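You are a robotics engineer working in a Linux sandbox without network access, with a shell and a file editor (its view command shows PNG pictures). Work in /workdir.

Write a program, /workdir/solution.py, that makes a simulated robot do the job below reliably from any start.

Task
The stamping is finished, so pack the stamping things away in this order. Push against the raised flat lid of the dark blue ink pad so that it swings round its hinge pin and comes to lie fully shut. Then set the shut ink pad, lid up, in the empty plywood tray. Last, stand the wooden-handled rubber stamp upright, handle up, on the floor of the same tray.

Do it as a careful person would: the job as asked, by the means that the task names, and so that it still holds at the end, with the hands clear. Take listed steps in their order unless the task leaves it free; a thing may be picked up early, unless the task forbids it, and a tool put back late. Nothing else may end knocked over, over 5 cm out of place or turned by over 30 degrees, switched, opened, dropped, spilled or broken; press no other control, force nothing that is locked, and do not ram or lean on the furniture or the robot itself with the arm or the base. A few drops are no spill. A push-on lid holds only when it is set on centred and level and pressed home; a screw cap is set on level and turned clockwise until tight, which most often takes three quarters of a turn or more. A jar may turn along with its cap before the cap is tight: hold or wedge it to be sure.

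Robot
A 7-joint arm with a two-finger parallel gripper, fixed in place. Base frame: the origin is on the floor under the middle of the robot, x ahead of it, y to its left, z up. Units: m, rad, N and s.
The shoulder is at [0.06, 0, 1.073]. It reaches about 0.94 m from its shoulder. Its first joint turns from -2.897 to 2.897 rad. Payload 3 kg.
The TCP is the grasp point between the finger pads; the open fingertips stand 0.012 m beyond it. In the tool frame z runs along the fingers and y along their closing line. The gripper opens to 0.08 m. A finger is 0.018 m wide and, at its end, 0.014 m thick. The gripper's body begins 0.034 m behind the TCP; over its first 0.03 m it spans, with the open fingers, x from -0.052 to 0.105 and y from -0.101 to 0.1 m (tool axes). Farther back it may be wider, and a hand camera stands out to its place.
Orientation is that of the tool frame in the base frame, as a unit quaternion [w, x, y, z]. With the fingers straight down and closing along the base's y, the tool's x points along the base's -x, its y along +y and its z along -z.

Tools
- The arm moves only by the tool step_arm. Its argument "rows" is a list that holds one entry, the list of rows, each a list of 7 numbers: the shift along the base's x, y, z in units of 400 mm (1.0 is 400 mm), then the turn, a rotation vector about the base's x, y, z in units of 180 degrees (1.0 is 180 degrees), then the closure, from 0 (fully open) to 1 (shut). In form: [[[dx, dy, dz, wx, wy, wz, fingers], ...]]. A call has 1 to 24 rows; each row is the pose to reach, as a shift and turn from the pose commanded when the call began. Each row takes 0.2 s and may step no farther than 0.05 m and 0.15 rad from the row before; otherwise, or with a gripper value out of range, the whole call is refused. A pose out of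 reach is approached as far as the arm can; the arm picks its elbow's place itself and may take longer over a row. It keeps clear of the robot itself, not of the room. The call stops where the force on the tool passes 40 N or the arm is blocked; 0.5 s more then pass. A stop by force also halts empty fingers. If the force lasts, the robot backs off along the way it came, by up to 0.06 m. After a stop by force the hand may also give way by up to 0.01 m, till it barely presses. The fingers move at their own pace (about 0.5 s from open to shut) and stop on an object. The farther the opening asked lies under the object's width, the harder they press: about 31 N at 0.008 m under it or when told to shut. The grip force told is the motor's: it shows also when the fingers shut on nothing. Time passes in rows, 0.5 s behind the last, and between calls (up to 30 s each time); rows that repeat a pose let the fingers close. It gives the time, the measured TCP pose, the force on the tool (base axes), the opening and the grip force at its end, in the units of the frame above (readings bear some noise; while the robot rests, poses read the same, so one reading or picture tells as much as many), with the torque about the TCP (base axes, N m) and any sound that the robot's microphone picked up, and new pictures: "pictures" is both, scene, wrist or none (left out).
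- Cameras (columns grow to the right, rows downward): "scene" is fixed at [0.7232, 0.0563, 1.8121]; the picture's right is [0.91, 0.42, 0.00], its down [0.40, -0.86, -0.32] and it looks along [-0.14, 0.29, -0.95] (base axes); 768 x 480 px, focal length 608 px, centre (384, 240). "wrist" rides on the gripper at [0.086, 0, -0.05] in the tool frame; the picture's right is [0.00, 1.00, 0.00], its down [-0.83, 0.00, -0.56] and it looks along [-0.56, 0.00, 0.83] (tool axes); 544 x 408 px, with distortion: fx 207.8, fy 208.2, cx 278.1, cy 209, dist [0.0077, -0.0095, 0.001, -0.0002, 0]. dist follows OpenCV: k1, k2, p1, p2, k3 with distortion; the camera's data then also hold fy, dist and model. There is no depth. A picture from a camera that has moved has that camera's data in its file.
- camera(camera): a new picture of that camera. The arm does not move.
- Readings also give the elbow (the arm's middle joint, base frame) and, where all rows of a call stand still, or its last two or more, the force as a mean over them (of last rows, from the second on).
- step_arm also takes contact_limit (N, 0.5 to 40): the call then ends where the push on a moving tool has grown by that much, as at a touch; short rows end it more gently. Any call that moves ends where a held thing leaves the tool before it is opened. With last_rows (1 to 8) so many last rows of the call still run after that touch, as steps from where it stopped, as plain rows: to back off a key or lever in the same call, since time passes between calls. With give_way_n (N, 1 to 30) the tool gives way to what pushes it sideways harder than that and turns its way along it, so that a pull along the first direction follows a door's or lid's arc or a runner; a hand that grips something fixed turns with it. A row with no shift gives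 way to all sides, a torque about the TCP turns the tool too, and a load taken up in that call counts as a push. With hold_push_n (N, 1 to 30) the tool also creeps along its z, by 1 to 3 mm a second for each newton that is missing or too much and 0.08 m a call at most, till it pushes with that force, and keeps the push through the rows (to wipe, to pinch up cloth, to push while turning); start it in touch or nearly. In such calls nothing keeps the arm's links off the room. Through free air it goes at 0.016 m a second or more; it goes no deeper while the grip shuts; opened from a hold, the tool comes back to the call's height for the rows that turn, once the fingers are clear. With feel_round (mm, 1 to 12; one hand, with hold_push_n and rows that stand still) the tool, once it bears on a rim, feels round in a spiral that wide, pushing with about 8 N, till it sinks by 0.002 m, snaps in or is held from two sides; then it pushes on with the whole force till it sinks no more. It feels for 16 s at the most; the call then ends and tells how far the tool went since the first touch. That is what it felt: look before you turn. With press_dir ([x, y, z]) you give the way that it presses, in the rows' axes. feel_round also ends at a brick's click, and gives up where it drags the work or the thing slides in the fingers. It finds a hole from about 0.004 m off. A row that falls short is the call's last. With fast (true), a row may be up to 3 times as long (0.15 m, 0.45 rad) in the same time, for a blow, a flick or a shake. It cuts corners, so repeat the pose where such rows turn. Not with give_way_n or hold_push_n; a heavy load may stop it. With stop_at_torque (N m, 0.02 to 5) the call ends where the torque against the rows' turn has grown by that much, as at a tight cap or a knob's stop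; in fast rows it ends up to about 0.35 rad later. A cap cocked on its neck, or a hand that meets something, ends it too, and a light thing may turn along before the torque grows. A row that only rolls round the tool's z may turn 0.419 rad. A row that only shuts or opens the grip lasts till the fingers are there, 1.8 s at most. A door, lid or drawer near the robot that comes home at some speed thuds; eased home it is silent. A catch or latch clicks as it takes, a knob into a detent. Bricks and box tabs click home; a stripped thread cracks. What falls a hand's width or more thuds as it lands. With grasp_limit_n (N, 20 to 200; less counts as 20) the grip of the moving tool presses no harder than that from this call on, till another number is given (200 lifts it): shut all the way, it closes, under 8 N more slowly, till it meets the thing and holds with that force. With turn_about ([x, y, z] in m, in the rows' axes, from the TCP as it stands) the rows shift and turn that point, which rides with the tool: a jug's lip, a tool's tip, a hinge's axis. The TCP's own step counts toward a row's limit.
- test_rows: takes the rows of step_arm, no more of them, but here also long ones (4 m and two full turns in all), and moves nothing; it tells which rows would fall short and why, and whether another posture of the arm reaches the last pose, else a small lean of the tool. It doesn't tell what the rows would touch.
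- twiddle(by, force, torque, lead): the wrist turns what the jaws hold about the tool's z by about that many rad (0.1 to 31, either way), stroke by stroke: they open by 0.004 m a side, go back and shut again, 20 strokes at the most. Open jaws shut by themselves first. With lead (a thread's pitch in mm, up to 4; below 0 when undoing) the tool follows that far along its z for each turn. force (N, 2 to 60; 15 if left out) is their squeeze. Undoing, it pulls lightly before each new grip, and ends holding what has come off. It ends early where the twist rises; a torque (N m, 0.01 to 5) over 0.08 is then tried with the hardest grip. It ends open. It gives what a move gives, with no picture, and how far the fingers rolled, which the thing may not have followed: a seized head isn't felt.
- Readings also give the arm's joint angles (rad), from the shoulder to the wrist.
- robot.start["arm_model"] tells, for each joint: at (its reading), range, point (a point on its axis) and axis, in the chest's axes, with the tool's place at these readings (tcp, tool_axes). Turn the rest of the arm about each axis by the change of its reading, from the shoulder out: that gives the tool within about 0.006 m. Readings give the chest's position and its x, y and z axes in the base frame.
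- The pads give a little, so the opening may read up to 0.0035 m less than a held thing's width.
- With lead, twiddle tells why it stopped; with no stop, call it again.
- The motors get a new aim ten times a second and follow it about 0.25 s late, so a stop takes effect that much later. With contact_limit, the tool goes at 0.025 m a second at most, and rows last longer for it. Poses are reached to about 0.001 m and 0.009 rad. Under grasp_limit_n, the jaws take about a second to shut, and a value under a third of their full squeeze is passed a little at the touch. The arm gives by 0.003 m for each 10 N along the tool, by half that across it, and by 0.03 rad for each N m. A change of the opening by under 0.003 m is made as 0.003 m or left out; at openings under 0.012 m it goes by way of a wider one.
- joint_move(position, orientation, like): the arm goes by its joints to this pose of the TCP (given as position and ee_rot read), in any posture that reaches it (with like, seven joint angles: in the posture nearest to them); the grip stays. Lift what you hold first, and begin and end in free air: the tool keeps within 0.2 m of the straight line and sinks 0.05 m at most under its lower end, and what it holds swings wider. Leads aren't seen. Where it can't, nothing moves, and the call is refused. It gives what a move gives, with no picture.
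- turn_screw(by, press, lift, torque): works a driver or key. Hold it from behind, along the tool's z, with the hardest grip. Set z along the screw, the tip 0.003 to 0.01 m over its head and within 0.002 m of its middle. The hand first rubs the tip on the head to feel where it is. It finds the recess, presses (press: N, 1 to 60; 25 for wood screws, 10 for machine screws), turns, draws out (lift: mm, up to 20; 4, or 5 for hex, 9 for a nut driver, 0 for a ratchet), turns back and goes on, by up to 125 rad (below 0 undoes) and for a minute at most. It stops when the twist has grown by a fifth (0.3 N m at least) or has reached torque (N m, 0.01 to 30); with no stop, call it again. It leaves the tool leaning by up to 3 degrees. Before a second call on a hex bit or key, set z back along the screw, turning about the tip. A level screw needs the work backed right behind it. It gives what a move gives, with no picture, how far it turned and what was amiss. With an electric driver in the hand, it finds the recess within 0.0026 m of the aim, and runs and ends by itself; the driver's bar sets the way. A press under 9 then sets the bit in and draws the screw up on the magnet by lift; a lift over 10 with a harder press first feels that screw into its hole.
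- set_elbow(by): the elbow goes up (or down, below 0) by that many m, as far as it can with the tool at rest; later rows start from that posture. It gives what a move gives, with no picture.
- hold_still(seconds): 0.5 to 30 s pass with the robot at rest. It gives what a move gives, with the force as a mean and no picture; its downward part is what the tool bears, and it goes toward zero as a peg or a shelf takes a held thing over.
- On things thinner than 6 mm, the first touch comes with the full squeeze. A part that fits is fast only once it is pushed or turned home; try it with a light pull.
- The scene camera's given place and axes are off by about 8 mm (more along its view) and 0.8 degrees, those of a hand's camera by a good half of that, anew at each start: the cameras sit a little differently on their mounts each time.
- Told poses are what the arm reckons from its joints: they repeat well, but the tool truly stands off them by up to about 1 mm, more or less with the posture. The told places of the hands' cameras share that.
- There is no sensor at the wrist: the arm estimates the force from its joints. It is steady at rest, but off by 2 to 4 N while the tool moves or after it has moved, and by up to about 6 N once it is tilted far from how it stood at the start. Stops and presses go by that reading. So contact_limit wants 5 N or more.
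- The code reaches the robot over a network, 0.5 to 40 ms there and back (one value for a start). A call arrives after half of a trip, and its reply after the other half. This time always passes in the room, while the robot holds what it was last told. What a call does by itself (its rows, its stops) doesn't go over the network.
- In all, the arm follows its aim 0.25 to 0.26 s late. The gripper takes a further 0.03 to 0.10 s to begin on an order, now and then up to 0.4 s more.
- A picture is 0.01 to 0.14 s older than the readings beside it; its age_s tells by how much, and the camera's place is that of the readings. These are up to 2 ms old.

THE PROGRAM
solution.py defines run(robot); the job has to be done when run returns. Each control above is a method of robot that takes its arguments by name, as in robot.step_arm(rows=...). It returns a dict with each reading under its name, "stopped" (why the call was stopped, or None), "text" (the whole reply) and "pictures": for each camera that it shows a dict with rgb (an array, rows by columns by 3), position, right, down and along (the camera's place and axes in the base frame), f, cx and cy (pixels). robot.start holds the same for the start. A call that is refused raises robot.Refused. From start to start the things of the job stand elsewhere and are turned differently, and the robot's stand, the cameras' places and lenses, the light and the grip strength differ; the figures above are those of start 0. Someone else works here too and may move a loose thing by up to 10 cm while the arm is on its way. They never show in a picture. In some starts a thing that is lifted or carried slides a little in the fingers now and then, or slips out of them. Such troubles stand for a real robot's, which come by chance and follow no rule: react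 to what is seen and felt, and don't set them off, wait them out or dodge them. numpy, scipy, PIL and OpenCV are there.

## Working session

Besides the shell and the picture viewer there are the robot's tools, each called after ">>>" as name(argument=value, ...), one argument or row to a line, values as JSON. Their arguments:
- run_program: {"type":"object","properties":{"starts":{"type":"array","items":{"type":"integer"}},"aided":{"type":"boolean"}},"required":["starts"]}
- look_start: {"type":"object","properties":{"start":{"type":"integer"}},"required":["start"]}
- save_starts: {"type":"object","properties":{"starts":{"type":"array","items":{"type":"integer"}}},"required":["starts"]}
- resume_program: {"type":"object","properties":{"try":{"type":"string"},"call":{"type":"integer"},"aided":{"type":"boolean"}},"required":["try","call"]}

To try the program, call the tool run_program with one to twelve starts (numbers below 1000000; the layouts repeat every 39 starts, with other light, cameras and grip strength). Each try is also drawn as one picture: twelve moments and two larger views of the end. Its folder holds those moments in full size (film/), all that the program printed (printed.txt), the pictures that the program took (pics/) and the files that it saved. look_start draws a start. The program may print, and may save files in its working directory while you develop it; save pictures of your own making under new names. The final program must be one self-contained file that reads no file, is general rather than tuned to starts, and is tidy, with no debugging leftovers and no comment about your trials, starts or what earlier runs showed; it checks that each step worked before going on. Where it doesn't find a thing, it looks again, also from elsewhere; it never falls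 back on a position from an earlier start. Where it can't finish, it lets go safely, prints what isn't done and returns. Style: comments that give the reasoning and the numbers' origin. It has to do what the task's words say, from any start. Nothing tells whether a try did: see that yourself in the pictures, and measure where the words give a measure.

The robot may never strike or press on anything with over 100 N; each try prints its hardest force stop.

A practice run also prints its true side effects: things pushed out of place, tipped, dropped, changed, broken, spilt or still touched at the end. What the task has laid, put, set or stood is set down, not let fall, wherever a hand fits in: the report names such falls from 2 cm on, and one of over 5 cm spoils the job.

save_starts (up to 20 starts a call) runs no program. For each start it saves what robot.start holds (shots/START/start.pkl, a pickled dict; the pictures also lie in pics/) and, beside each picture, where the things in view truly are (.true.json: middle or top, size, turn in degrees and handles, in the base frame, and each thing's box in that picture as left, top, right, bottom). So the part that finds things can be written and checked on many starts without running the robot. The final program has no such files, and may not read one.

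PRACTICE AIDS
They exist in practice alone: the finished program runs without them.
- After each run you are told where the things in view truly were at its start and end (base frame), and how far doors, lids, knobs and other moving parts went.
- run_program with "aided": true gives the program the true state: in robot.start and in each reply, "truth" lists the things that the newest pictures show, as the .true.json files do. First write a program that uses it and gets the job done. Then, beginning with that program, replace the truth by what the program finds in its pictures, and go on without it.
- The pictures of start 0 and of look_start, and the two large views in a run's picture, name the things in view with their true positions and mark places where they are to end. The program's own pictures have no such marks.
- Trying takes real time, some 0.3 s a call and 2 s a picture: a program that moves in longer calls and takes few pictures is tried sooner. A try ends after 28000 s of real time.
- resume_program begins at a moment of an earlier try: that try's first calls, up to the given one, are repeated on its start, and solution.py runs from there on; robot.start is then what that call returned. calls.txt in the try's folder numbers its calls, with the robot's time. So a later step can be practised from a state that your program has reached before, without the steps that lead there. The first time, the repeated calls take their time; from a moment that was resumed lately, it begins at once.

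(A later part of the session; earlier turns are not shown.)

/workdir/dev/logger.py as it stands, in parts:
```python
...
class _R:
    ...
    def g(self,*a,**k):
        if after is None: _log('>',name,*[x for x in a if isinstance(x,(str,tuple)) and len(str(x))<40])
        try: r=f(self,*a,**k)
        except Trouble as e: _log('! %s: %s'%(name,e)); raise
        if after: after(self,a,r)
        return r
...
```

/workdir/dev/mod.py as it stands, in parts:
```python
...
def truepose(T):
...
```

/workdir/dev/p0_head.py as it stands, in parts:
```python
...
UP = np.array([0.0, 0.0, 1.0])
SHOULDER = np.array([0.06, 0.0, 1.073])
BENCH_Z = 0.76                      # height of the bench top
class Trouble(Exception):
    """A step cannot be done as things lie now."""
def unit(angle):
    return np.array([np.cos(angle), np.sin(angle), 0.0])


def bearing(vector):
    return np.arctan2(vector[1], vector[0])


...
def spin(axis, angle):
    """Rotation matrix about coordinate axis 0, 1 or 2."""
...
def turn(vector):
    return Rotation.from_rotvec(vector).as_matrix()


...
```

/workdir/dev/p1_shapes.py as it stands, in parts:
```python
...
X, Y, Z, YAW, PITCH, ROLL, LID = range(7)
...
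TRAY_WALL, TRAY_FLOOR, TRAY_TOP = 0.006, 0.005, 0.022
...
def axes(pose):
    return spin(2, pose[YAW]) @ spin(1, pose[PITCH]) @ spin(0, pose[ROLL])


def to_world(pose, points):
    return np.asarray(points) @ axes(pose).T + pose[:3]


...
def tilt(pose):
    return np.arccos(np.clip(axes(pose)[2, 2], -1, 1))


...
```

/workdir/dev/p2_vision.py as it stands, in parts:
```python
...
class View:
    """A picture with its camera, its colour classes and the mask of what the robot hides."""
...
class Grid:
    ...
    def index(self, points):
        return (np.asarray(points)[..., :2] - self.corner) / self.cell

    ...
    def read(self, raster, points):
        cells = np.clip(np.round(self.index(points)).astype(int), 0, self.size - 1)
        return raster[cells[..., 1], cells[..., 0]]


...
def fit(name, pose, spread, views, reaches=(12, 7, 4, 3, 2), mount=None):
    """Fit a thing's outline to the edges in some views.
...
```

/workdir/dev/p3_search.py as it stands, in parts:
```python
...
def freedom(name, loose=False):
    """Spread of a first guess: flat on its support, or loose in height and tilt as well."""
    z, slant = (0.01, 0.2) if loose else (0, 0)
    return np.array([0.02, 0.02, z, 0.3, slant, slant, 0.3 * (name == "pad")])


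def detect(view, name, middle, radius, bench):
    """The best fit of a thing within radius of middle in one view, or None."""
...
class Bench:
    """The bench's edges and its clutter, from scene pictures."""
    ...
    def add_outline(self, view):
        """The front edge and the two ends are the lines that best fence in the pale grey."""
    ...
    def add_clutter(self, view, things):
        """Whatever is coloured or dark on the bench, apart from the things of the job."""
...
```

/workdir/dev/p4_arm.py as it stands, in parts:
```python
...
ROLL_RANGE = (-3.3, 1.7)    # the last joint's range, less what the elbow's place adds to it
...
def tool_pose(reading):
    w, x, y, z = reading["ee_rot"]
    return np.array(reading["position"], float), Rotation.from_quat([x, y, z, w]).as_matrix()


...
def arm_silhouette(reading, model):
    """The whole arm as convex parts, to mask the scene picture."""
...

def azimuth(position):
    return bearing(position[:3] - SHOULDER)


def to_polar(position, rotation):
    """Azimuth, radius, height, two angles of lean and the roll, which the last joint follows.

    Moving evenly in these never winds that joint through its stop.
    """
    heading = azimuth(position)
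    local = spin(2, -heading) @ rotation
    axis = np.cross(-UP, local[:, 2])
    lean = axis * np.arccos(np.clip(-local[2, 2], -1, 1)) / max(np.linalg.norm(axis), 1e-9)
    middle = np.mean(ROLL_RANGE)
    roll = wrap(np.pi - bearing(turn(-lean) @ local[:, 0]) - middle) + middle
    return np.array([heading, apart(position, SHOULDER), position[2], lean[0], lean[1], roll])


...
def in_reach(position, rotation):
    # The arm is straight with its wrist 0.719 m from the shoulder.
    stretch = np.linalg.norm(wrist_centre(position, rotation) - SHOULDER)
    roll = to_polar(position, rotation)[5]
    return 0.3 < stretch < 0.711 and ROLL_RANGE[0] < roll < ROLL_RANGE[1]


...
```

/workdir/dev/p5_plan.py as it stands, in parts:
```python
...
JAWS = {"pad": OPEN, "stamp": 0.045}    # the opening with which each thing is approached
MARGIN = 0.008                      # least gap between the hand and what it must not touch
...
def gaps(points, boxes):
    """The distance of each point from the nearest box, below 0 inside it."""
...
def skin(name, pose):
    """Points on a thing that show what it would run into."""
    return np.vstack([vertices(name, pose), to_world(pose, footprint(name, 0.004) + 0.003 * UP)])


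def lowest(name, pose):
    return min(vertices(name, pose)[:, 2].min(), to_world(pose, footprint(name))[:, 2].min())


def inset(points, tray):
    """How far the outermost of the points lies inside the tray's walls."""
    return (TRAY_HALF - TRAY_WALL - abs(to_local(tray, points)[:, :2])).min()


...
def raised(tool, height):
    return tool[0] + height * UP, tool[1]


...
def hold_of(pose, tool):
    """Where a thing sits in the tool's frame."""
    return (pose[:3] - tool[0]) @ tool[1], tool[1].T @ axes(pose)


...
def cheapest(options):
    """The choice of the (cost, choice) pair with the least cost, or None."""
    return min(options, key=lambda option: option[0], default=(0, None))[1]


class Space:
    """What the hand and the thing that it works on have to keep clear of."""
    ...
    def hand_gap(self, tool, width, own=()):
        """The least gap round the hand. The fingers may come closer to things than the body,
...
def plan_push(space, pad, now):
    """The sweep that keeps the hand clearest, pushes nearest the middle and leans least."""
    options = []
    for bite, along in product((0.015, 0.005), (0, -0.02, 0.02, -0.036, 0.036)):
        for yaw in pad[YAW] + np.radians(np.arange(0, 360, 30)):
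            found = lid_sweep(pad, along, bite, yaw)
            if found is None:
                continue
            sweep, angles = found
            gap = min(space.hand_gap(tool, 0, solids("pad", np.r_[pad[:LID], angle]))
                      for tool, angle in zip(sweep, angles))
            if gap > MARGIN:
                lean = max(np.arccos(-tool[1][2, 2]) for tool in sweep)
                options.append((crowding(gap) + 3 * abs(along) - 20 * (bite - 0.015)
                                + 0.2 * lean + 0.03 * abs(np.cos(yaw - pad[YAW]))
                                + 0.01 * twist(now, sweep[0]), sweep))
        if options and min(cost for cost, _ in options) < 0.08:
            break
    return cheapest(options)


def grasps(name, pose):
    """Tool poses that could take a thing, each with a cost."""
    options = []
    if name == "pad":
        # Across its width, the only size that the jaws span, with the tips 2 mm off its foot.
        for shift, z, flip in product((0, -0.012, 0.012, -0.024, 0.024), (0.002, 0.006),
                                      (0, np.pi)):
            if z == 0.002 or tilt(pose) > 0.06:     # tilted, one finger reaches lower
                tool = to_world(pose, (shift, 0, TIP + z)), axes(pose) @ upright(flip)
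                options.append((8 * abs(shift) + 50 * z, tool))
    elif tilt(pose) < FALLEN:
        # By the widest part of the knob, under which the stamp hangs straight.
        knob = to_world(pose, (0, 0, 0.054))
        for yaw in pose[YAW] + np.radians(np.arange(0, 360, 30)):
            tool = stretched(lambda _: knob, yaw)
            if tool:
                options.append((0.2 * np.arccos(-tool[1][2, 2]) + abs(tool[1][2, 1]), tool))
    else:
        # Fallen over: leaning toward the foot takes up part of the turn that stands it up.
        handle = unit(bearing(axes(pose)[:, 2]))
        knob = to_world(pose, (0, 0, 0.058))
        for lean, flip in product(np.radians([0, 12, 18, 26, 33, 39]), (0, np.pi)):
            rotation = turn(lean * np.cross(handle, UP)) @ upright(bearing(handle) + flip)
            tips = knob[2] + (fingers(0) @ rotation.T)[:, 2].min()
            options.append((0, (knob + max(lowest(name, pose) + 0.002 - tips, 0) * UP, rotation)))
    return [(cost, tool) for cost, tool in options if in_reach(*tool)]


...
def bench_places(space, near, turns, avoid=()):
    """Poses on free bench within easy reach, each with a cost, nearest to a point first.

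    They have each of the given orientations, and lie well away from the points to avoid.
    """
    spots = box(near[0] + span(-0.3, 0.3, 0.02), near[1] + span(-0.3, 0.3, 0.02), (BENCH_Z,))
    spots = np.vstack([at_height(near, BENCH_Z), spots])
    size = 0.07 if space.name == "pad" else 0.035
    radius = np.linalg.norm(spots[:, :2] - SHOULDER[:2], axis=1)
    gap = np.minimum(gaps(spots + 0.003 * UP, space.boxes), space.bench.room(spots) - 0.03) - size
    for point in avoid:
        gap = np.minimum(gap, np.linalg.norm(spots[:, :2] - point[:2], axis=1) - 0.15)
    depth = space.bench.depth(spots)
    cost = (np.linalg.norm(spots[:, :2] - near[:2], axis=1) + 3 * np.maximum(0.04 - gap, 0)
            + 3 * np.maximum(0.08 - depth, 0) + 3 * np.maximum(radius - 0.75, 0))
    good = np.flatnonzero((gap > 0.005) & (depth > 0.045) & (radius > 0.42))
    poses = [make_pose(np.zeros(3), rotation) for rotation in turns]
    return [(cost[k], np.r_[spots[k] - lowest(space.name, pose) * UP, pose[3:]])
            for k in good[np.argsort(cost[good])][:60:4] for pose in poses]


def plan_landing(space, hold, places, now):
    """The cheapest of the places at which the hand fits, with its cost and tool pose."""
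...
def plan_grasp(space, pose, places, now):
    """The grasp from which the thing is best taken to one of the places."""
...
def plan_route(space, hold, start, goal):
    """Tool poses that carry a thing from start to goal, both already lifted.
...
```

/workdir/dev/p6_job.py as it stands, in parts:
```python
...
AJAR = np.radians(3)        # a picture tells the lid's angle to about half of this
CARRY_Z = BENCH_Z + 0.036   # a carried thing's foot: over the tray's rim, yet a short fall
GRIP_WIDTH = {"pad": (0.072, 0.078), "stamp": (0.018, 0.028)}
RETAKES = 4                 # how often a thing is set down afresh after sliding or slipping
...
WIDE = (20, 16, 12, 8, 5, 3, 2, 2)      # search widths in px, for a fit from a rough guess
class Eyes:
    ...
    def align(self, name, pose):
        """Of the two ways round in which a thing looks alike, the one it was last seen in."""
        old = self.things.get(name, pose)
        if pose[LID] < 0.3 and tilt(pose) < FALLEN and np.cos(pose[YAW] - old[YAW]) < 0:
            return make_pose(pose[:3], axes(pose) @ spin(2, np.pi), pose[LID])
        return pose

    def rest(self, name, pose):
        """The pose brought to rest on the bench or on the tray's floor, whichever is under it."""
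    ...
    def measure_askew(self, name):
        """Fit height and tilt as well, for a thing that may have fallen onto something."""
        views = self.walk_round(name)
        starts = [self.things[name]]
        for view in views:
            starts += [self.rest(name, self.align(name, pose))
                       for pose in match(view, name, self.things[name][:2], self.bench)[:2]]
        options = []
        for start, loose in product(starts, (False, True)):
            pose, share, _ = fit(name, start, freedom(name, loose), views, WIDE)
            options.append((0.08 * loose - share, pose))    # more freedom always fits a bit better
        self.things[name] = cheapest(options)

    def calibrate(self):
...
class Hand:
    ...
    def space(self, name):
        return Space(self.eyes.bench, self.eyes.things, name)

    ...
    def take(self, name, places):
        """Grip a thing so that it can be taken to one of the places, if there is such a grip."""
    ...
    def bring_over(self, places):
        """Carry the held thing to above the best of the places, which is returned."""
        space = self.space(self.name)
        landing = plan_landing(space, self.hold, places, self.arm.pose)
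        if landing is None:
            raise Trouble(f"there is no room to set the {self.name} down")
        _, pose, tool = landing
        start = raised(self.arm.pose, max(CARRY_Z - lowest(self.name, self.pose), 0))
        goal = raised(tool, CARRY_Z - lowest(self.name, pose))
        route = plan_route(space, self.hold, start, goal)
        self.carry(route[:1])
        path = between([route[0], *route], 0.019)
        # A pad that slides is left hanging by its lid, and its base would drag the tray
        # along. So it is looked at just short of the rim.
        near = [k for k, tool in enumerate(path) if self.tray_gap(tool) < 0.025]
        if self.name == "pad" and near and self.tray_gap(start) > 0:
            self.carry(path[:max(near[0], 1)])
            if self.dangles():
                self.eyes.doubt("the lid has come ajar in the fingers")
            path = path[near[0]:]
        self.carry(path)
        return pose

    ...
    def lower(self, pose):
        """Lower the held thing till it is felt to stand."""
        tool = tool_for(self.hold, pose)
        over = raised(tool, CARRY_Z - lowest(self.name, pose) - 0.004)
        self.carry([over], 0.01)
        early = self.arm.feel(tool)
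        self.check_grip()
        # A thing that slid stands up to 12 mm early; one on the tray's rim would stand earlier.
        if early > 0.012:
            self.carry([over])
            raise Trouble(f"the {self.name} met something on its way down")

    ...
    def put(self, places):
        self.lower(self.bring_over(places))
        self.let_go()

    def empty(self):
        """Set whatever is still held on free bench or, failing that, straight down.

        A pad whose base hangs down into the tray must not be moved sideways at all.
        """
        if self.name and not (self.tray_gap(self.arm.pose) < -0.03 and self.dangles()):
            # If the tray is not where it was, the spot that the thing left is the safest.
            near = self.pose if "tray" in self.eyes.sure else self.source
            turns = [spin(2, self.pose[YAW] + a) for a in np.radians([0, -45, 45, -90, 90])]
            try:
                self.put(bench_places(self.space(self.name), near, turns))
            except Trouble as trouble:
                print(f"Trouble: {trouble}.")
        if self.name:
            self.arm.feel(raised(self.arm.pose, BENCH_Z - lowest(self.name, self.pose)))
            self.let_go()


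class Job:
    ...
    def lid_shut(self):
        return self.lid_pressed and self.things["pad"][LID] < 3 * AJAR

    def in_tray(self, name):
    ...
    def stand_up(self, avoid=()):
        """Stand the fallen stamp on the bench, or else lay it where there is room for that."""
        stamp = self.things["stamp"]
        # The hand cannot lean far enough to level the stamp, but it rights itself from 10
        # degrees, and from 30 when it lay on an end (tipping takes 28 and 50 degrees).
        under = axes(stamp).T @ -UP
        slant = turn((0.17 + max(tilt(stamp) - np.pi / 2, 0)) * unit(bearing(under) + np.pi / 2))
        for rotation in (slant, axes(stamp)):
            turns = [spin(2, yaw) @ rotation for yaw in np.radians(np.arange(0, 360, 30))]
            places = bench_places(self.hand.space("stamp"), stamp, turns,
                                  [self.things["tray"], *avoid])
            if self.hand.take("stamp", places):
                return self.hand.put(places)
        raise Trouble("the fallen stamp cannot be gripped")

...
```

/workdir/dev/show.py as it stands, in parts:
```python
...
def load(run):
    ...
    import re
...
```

```bash
cd /workdir && grep -v "     fit" runs/011_start108/log.txt | sed -n '/> shut_lid/,$p' | head -16 | cut -c1-140; python3 - <<'E'
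import pickle,glob,numpy as np
# where did a thing move between two pictures while the hand was open and empty?
for d in sorted(glob.glob('/workdir/runs/0*_*')):
    try: P=pickle.load(open(d+'/pics.pkl','rb'))
    except Exception: continue
    for a,b in zip(P,P[1:]):
        for n in a[4]:
            if n in b[4] and b[0]-a[0]<=2 and np.linalg.norm(a[4][n][:2]-b[4][n][:2])>.02 and b[3]['width']>.079 and a[3]['width']>.079 and n in b[4]:
                print(d[-12:],n,a[0],b[0],np.round(b[4][n]-a[4][n],3)[[0,1,3]],'tcp dist',[round(float(np.linalg.norm(np.array(x[3]['position'])-a[4][n][:3])),3) for x in (a,b)],'t',a[3]['t'])
E
```

```text
> shut_lid
   #12 t21.7 step n12 p[0.6616 0.1907 0.8993] lean0 rho-0.85 q-0.04,-0.87 F[ 0.4 -2.4  1.9] w0.0800  
  obs#13 pad(0.631 0.119 0.760 y-23 t0 l106.2) E[0.4 -1.2 0.0 y-0.2 L105.0] unsure:
   #14 t23.3 step n3 p[0.6617 0.1907 0.8992] lean0 rho-0.85 q-0.04,-0.87 F[ 0.5 -1.6  2.2] w0.0000  
   #15 t26.6 step n8 p[0.6627 0.1907 0.8368] lean0 rho-0.85 q-0.04,-0.88 F[ 0.5 -2.5  3.2] w0.0000 8 
   #16 t31.8 step n20 p[0.6237 0.1004 0.7999] lean0 rho-0.99 q-0.07,-1.03 F[ 1.5 -0.4  3.9] w0.0000 12 
   #17 t32.6 step n1 p[0.6238 0.1005 0.8002] lean0 rho-0.99 q-0.07,-1.03 F[ 1.5 -0.4  3.7] w0.0000 12 
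   #18 t34.3 step n6 p[0.6235 0.098  0.7805] lean0 rho-1.00 q-0.06,-1.04 F[ 1.1 -1.7  4.5] w0.0000 8 
> look pad
   #19 t36.0 step n6 p[0.6231 0.0983 0.9   ] lean0 rho-0.99 q-0.07,-1.01 F[ 0.4 -1.2  2.1] w0.0000  
   #20 t37.0 step n2 p[0.6312 0.1187 0.9003] lean0 rho-1.00 q-0.05,-1.02 F[ 0.1 -1.3  3.2] w0.0800  
  obs#21 pad(0.710 0.082 0.760 y-13 t0 l107.2) E[3.8 -1.3 0.0 y-0.9 L105.9] unsure:
   #22 t38.5 step n4 p[0.7109 0.0812 0.8998] lean0 rho-0.99 q-0.07,-1.02 F[-0.1  0.3  0.7] w0.0800  
  obs#23 pad(0.708 0.083 0.760 y-13 t0 l107.7) E[1.5 -0.1 0.0 y-0.6 L105.9] unsure: stamp
> look stamp
   #24 t40.3 step n4 p[0.795  0.1592 0.8999] lean0 rho-0.99 q-0.03,-1.00 F[ 1.2 -1.3  1.5] w0.0800  
011_start105 stamp 149 151 [ 0.052 -0.022  0.087] tcp dist [0.163, 0.074] t 216.1
```

```bash
cd /workdir && cat > dev/ed.py <<'E'
def edit(p,*pairs):
    p='/workdir/dev/'+p; s=open(p).read()
    for a,b in pairs:
        assert s.count(a)==1,(p,a,s.count(a))
        s=s.replace(a,b)
    open(p,'w').write(s)
def swap(p,first,last,new):
    p='/workdir/dev/'+p; s=open(p).read(); a=s.index(first); b=s.index(last,a)
    open(p,'w').write(s[:a]+new+s[b:])
E
python3 - <<'E'
exec(open('dev/ed.py').read())
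edit('p4_arm.py',('''    roll = to_polar(position, rotation)[5]
    return 0.3 < stretch < 0.711 and ROLL_RANGE[0] < roll < ROLL_RANGE[1]
''','''    sideways, inward, roll = to_polar(position, rotation)[3:]
    # Leaning far, other than straight outward, brings the forearm down onto the bench.
    return (0.3 < stretch < 0.711 and ROLL_RANGE[0] < roll < ROLL_RANGE[1]
            and abs(sideways) < 0.55 and -1.15 < inward < 0.7)
'''),
('''def azimuth(position):''','''def lean_of(rotation):
    return np.arccos(np.clip(-rotation[2, 2], -1, 1))


def azimuth(position):'''),
('''np.arccos(np.clip(-local[2, 2], -1, 1)) / max''','''lean_of(local) / max'''))
s=open('dev/p5_plan.py').read(); print(s.count('np.arccos(-tool[1][2, 2])')); open('dev/p5_plan.py','w').write(s.replace('np.arccos(-tool[1][2, 2])','lean_of(tool[1])'))
edit('p5_plan.py',('''        for lean, flip in product(np.radians([0, 12, 18, 26, 33, 39]), (0, np.pi)):
''','''        # The body meets the bench from 20 degrees on with the camera low, else from 40.
        for lean, flip in np.radians([(0, 0), (0, 180), (18, 0), (36, 180)]):
'''),
('''    size = 0.07 if space.name == "pad" else 0.035
''','''    # A fallen stamp needs room for the hand to lean low beside it.
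    size = 0.07 if space.name == "pad" else 0.035 if turns[0][2, 2] > 0.99 else 0.09
'''),
('''[:60:4] for pose in poses]
''','''[:90:6] for pose in poses]


def standing_places(space, stamp, avoid):
    """Poses from which the fallen stamp, once let go, comes to stand."""
    # The hand cannot lean far enough to level the stamp, but it rights itself from 10
    # degrees, and from 30 when it lay on an end (tipping takes 28 and 50 degrees).
    under = axes(stamp).T @ -UP
    slant = turn((0.17 + max(tilt(stamp) - np.pi / 2, 0)) * unit(bearing(under) + np.pi / 2))
    turns = [spin(2, yaw) @ slant for yaw in np.radians(np.arange(0, 360, 20))]
    return bench_places(space, stamp, turns, avoid)


def lying_places(space, stamp, avoid):
    """Poses in which the fallen stamp is easier to stand up: with its handle to the robot."""
    swing = azimuth(stamp) + np.pi - bearing(axes(stamp)[:, 2])
    turns = [spin(2, swing + a) @ axes(stamp) for a in np.radians([0, -30, 30, -60, 60])]
    return [(cost, pose) for cost, pose in bench_places(space, stamp, turns, avoid)
            if any(lean_of(tool[1]) > 0.3 and space.hand_gap(tool, JAWS["stamp"]) > MARGIN
                   for _, tool in grasps("stamp", pose))]
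'''))
swap('p6_job.py','''        stamp = self.things["stamp"]
        # The hand cannot lean''','''        raise Trouble("the fallen stamp''','''        for places_for in (standing_places, lying_places):
            places = places_for(self.hand.space("stamp"), self.things["stamp"], avoid)
            if self.hand.take("stamp", places):
                return self.hand.put(places)
''')
edit('p6_job.py',
('''CARRY_Z = BENCH_Z + 0.036   # a carried thing's foot: over the tray's rim, yet a short fall
''','''# A carried thing's foot clears the tray's rim even after a slide, yet a fall would be short.
CARRY_Z = {"pad": BENCH_Z + 0.036, "stamp": BENCH_Z + 0.045}
# How far each can slide down in the fingers and still be held.
SLIDE = {"pad": 0.012, "stamp": 0.02}
'''),
('''max(CARRY_Z - lowest(self.name, self.pose), 0))''','''max(CARRY_Z[self.name] - lowest(self.name, self.pose), 0))'''),
('''raised(tool, CARRY_Z - lowest(self.name, pose))''','''raised(tool, CARRY_Z[self.name] - lowest(self.name, pose))'''),
('''CARRY_Z - lowest(self.name, pose) - 0.004''','''CARRY_Z[self.name] - lowest(self.name, pose) - 0.004'''),
('''        # A thing that slid stands up to 12 mm early; one on the tray's rim would stand earlier.
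        if early > 0.012:
''','''        if early > SLIDE[self.name]:
'''),
('''            turns = [spin(2, self.pose[YAW] + a) for a in np.radians([0, -45, 45, -90, 90])]
''','''            flat = axes(self.eyes.rest(self.name, np.r_[self.pose[:PITCH], self.source[PITCH:]]))
            turns = [spin(2, a) @ flat for a in np.radians([0, -45, 45, -90, 90, 180])]
'''),
('''            pose, share, _ = fit(name, start, freedom(name, loose), views, WIDE)
            options.append((0.08 * loose - share, pose))    # more freedom always fits a bit better
        self.things[name] = cheapest(options)
''','''            spread = freedom(name, loose)
            if loose and start[LID] < 0.3:      # a tilt could pass for a lid that is ajar
                start, spread[LID] = np.r_[start[:LID], 0], 0
            pose, share, _ = fit(name, start, spread, views, WIDE)
            options.append((0.08 * loose - share, pose))    # more freedom always fits a bit better
        self.things[name] = self.align(name, cheapest(options))
'''),
('''        return self.lid_pressed and self.things["pad"][LID] < 3 * AJAR
''','''        """By touch and sight; by sight alone while the pad lies across the tray's rim."""
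        pad = self.things["pad"]
        return (self.lid_pressed or pad[Z] > BENCH_Z + 0.01) and pad[LID] < 3 * AJAR
'''))
E
cat > dev/t_up.py <<'E'
exec(open('/workdir/dev/mod.py').read())
import json,time,collections
rng=np.random.default_rng(1); C=collections.Counter(); t0=time.time()
for i in range(0,39,int(sys.argv[1])):
    s=pickle.load(open(f'shots/{i}/start.pkl','rb')); T=truepose(json.load(open(f'shots/{i}/pics/000_scene.true.json'))['things'])
    v=View(s['pictures']['scene'],arm_silhouette(s,s['arm_model'])); b=Bench(); b.add_outline(v)
    F={n:detect(v,n,SHOULDER,1.1,b) for n in T}; b.add_clutter(v,{n:(p if p is not None else T[n]) for n,p in F.items()})
    now=tool_pose(s); sg=rng.choice([-1,1]); T['pad']=np.r_[to_world(T['tray'],(sg*.036,0,TRAY_FLOOR)),T['tray'][YAW],0,0,0]; sp=Space(b,T,'stamp')
    for kind in ('bench','bench','near','in','end'):
        for _ in range(500):
            if kind=='in': c=to_world(T['tray'],(-sg*rng.uniform(.03,.1),rng.uniform(-.05,.05),TRAY_FLOOR))
            elif kind=='near': c=to_world(T['tray'],(rng.uniform(-.15,.15),rng.uniform(-.11,.11),0))
            else: f=rng.uniform(0,1); c=T['stamp'][:3]*(1-f)+T['tray'][:3]*f+np.r_[rng.normal(0,.02,2),0]
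            st=np.r_[c,rng.uniform(0,6.28),*((np.radians(110),0) if kind=='end' else (0,np.pi/2)),0]; st[Z]+=c[2]-lowest('stamp',st)
            if gaps(skin('stamp',st)+.001*UP,sp.boxes).min()>0 and (kind=='in' or inset(st[None,:3],T['tray'])<-.01): break
        else: continue
        r=''
        for step in range(3):
            pl=standing_places(sp,st,()); g=plan_grasp(sp,st,pl,now)
            if g is not None:
                _,p,t=plan_landing(sp,hold_of(st,g),pl,g); r+='stand%.0f'%np.degrees(lean_of(g[1]))
                try: plan_route(sp,hold_of(st,g),raised(g,.045),raised(t,.045))
                except Trouble: r+=' NOROUTE'
                break
            pl=lying_places(sp,st,()); g=plan_grasp(sp,st,pl,now)
            if g is None: r+='NONE(%d places, %d grasps)'%(len(pl),sum(sp.hand_gap(t,.045)>MARGIN for _,t in grasps('stamp',st))); break
            st=plan_landing(sp,hold_of(st,g),pl,g)[1]; r+='lay '
        C[kind,r]+=1
for k in sorted(C): print(k,C[k])
print(time.time()-t0)
E
python3 dev/t_up.py 2
```

```text
3
('bench', 'NONE(75 places, 0 grasps)') 3
('bench', 'lay lay lay ') 37
('end', 'NONE(75 places, 0 grasps)') 2
('end', 'lay lay lay ') 18
('in', 'NONE(50 places, 0 grasps)') 1
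('in', 'NONE(73 places, 0 grasps)') 1
('in', 'NONE(75 places, 0 grasps)') 15
('in', 'lay lay lay ') 3
('near', 'NONE(61 places, 0 grasps)') 1
('near', 'NONE(75 places, 0 grasps)') 1
('near', 'lay lay lay ') 18
109.14369988441467
```

```bash
cd /workdir && ls dev && wc -l dev/p*.py && cat dev/mk.sh && cat dev/p0_head.py dev/p1_shapes.py
```

```text
col.py
e1.py
e2.py
ed.py
inj.py
lib0.py
logger.py
mk.sh
mod.py
p0_head.py
p1_shapes.py
p2_vision.py
p3_search.py
p4_arm.py
p5_plan.py
p6_job.py
res.py
sh.py
show.py
shp.py
sum.py
t0.py
t_aim.py
t_aim2.py
t_aim3.py
t_aim4.py
t_cal.py
t_fall.py
t_fing.py
t_fp.py
t_gap.py
t_lat.py
t_mount.py
t_plan.py
t_scene.py
t_slid.py
t_st.py
t_tray.py
t_tray2.py
t_tray3.py
t_up.py
   69 dev/p0_head.py
   72 dev/p1_shapes.py
  275 dev/p2_vision.py
  160 dev/p3_search.py
  197 dev/p4_arm.py
  401 dev/p5_plan.py
  508 dev/p6_job.py
 1682 total
#!/bin/bash
# mk.sh [final] : assemble solution.py
cd /workdir; python3 - "$@" <<'PY'
import glob,sys
s='\n\n\n'.join(open(f).read().strip('\n') for f in sorted(glob.glob('dev/p[0-9]_*.py')))+'\n'
if 'final' not in sys.argv:
    for e in sys.argv[1:]: s+=open('dev/'+e+'.py').read()
    s+=open('dev/logger.py').read()
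open('solution.py','w').write(s); compile(s,'s','exec'); print(len(s.splitlines()),'lines')
PY
"""Shut the ink pad, set it in the plywood tray, and stand the rubber stamp beside it.

The three things are found by colour and located by fitting their known shapes to their
outlines: roughly in the scene camera, then to about a millimetre in the wrist camera.
Every step starts with a fresh look and is followed by one, so a thing that was moved, or
that slid or fell from the fingers, is dealt with from wherever it then lies.
Units are m, rad and N, in the base frame unless said otherwise.
"""
from itertools import product

import cv2
import numpy as np
from scipy.spatial.transform import Rotation

UP = np.array([0.0, 0.0, 1.0])
SHOULDER = np.array([0.06, 0.0, 1.073])
BENCH_Z = 0.76                      # height of the bench top


class Trouble(Exception):
    """A step cannot be done as things lie now."""


def unit(angle):
    return np.array([np.cos(angle), np.sin(angle), 0.0])


def bearing(vector):
    return np.arctan2(vector[1], vector[0])


def wrap(angle):
    return (angle + np.pi) % (2 * np.pi) - np.pi


def spin(axis, angle):
    """Rotation matrix about coordinate axis 0, 1 or 2."""
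    i, j = (axis + 1) % 3, (axis + 2) % 3
    m = np.eye(3)
    m[i, i] = m[j, j] = np.cos(angle)
    m[j, i], m[i, j] = np.sin(angle), -np.sin(angle)
    return m


def turn(vector):
    return Rotation.from_rotvec(vector).as_matrix()


def at_height(point, z):
    return np.array([point[0], point[1], z])


def apart(a, b):
    """Horizontal distance."""
    return np.hypot(a[0] - b[0], a[1] - b[1])


def span(low, high, step=0.015):
    return np.linspace(low, high, int((high - low) / step) + 2)


def box(xs, ys, zs):
    return np.array([[x, y, z] for x in xs for y in ys for z in zs], float)


def lathe(profile, sides=16):
    angles = np.arange(sides) * 2 * np.pi / sides
    return np.array([[r * np.cos(a), r * np.sin(a), z] for z, r in profile for a in angles])


# ---------------------------------------------------------------------------- the things
# A pose is [x, y, z, yaw, pitch, roll, lid angle] of a frame in the middle of a thing's
# underside, with x along its long side. Shapes are convex parts, each with its colour.

X, Y, Z, YAW, PITCH, ROLL, LID = range(7)

PAD_HALF = np.array([0.055, 0.038])     # with the hinge pin, which is on the +y side
PAD_TOP = 0.017                         # shut
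PIVOT = np.array([0.0, 0.0355, 0.012])
PAD_BASE = box((-0.0545, 0.0545), (-0.0375, 0.033), (0, 0.012))
PAD_PIN = box((-0.0485, 0.0485), (0.033, 0.0372), (0.011, 0.013))
PAD_LID = box((-0.0546, 0.0546), (-0.0375, 0.033), (0.0124, PAD_TOP))

TRAY_HALF = np.array([0.11, 0.065])
TRAY_WALL, TRAY_FLOOR, TRAY_TOP = 0.006, 0.005, 0.022
TRAY_BOX = np.vstack([box((-0.11, 0.11), (-0.065, 0.065), (0.002, TRAY_TOP - 0.002)),
                      box((-0.108, 0.108), (-0.063, 0.063), (0, TRAY_TOP))])    # eased edges

STAMP_HALF = np.array([0.029, 0.013])
STAMP_TOP = 0.07
FALLEN = 0.7                            # the tilt from which the stamp counts as fallen over
STAMP_BLOCK = box((-0.0284, 0.0284), (-0.0127, 0.0127), (0.0025, 0.0187))
STAMP_NECK = lathe([(0.0187, 0.0073), (0.032, 0.005)])
STAMP_KNOB = lathe([(0.032, 0.005), (0.056, 0.0128), (0.0665, 0.0109), (STAMP_TOP, 0.005)])


def axes(pose):
    return spin(2, pose[YAW]) @ spin(1, pose[PITCH]) @ spin(0, pose[ROLL])


def to_world(pose, points):
    return np.asarray(points) @ axes(pose).T + pose[:3]


def to_local(pose, points):
    return (np.asarray(points) - pose[:3]) @ axes(pose)


def make_pose(origin, rotation, lid=0.0):
    return np.r_[origin, Rotation.from_matrix(rotation).as_euler("ZYX"), lid]


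def tilt(pose):
    return np.arccos(np.clip(axes(pose)[2, 2], -1, 1))


def same_way(a, b):
    return Rotation.from_matrix(axes(a).T @ axes(b)).magnitude() < 0.15


def swung(points, lid):
    """Points of the shut lid, turned open about the hinge pin (pad frame)."""
    return (np.asarray(points) - PIVOT) @ spin(0, -lid).T + PIVOT


def shape(name, pose):
    rotation = axes(pose)
    if name == "pad":
        parts = [(PAD_BASE, "blue"), (PAD_PIN, "blue"), (swung(PAD_LID, pose[LID]), "blue")]
    elif name == "tray":
        parts = [(TRAY_BOX, "wood")]
    else:
        # Lying on a long side, the block may show its white label instead of its wood.
        parts = [(STAMP_BLOCK, "any" if abs(rotation[2, 1]) > 0.7 else "ochre"),
                 (STAMP_NECK, "russet"), (STAMP_KNOB, "russet")]
    return [(points @ rotation.T + pose[:3], colour) for points, colour in parts]


def vertices(name, pose):
    return np.vstack([points for points, _ in shape(name, pose)])
```

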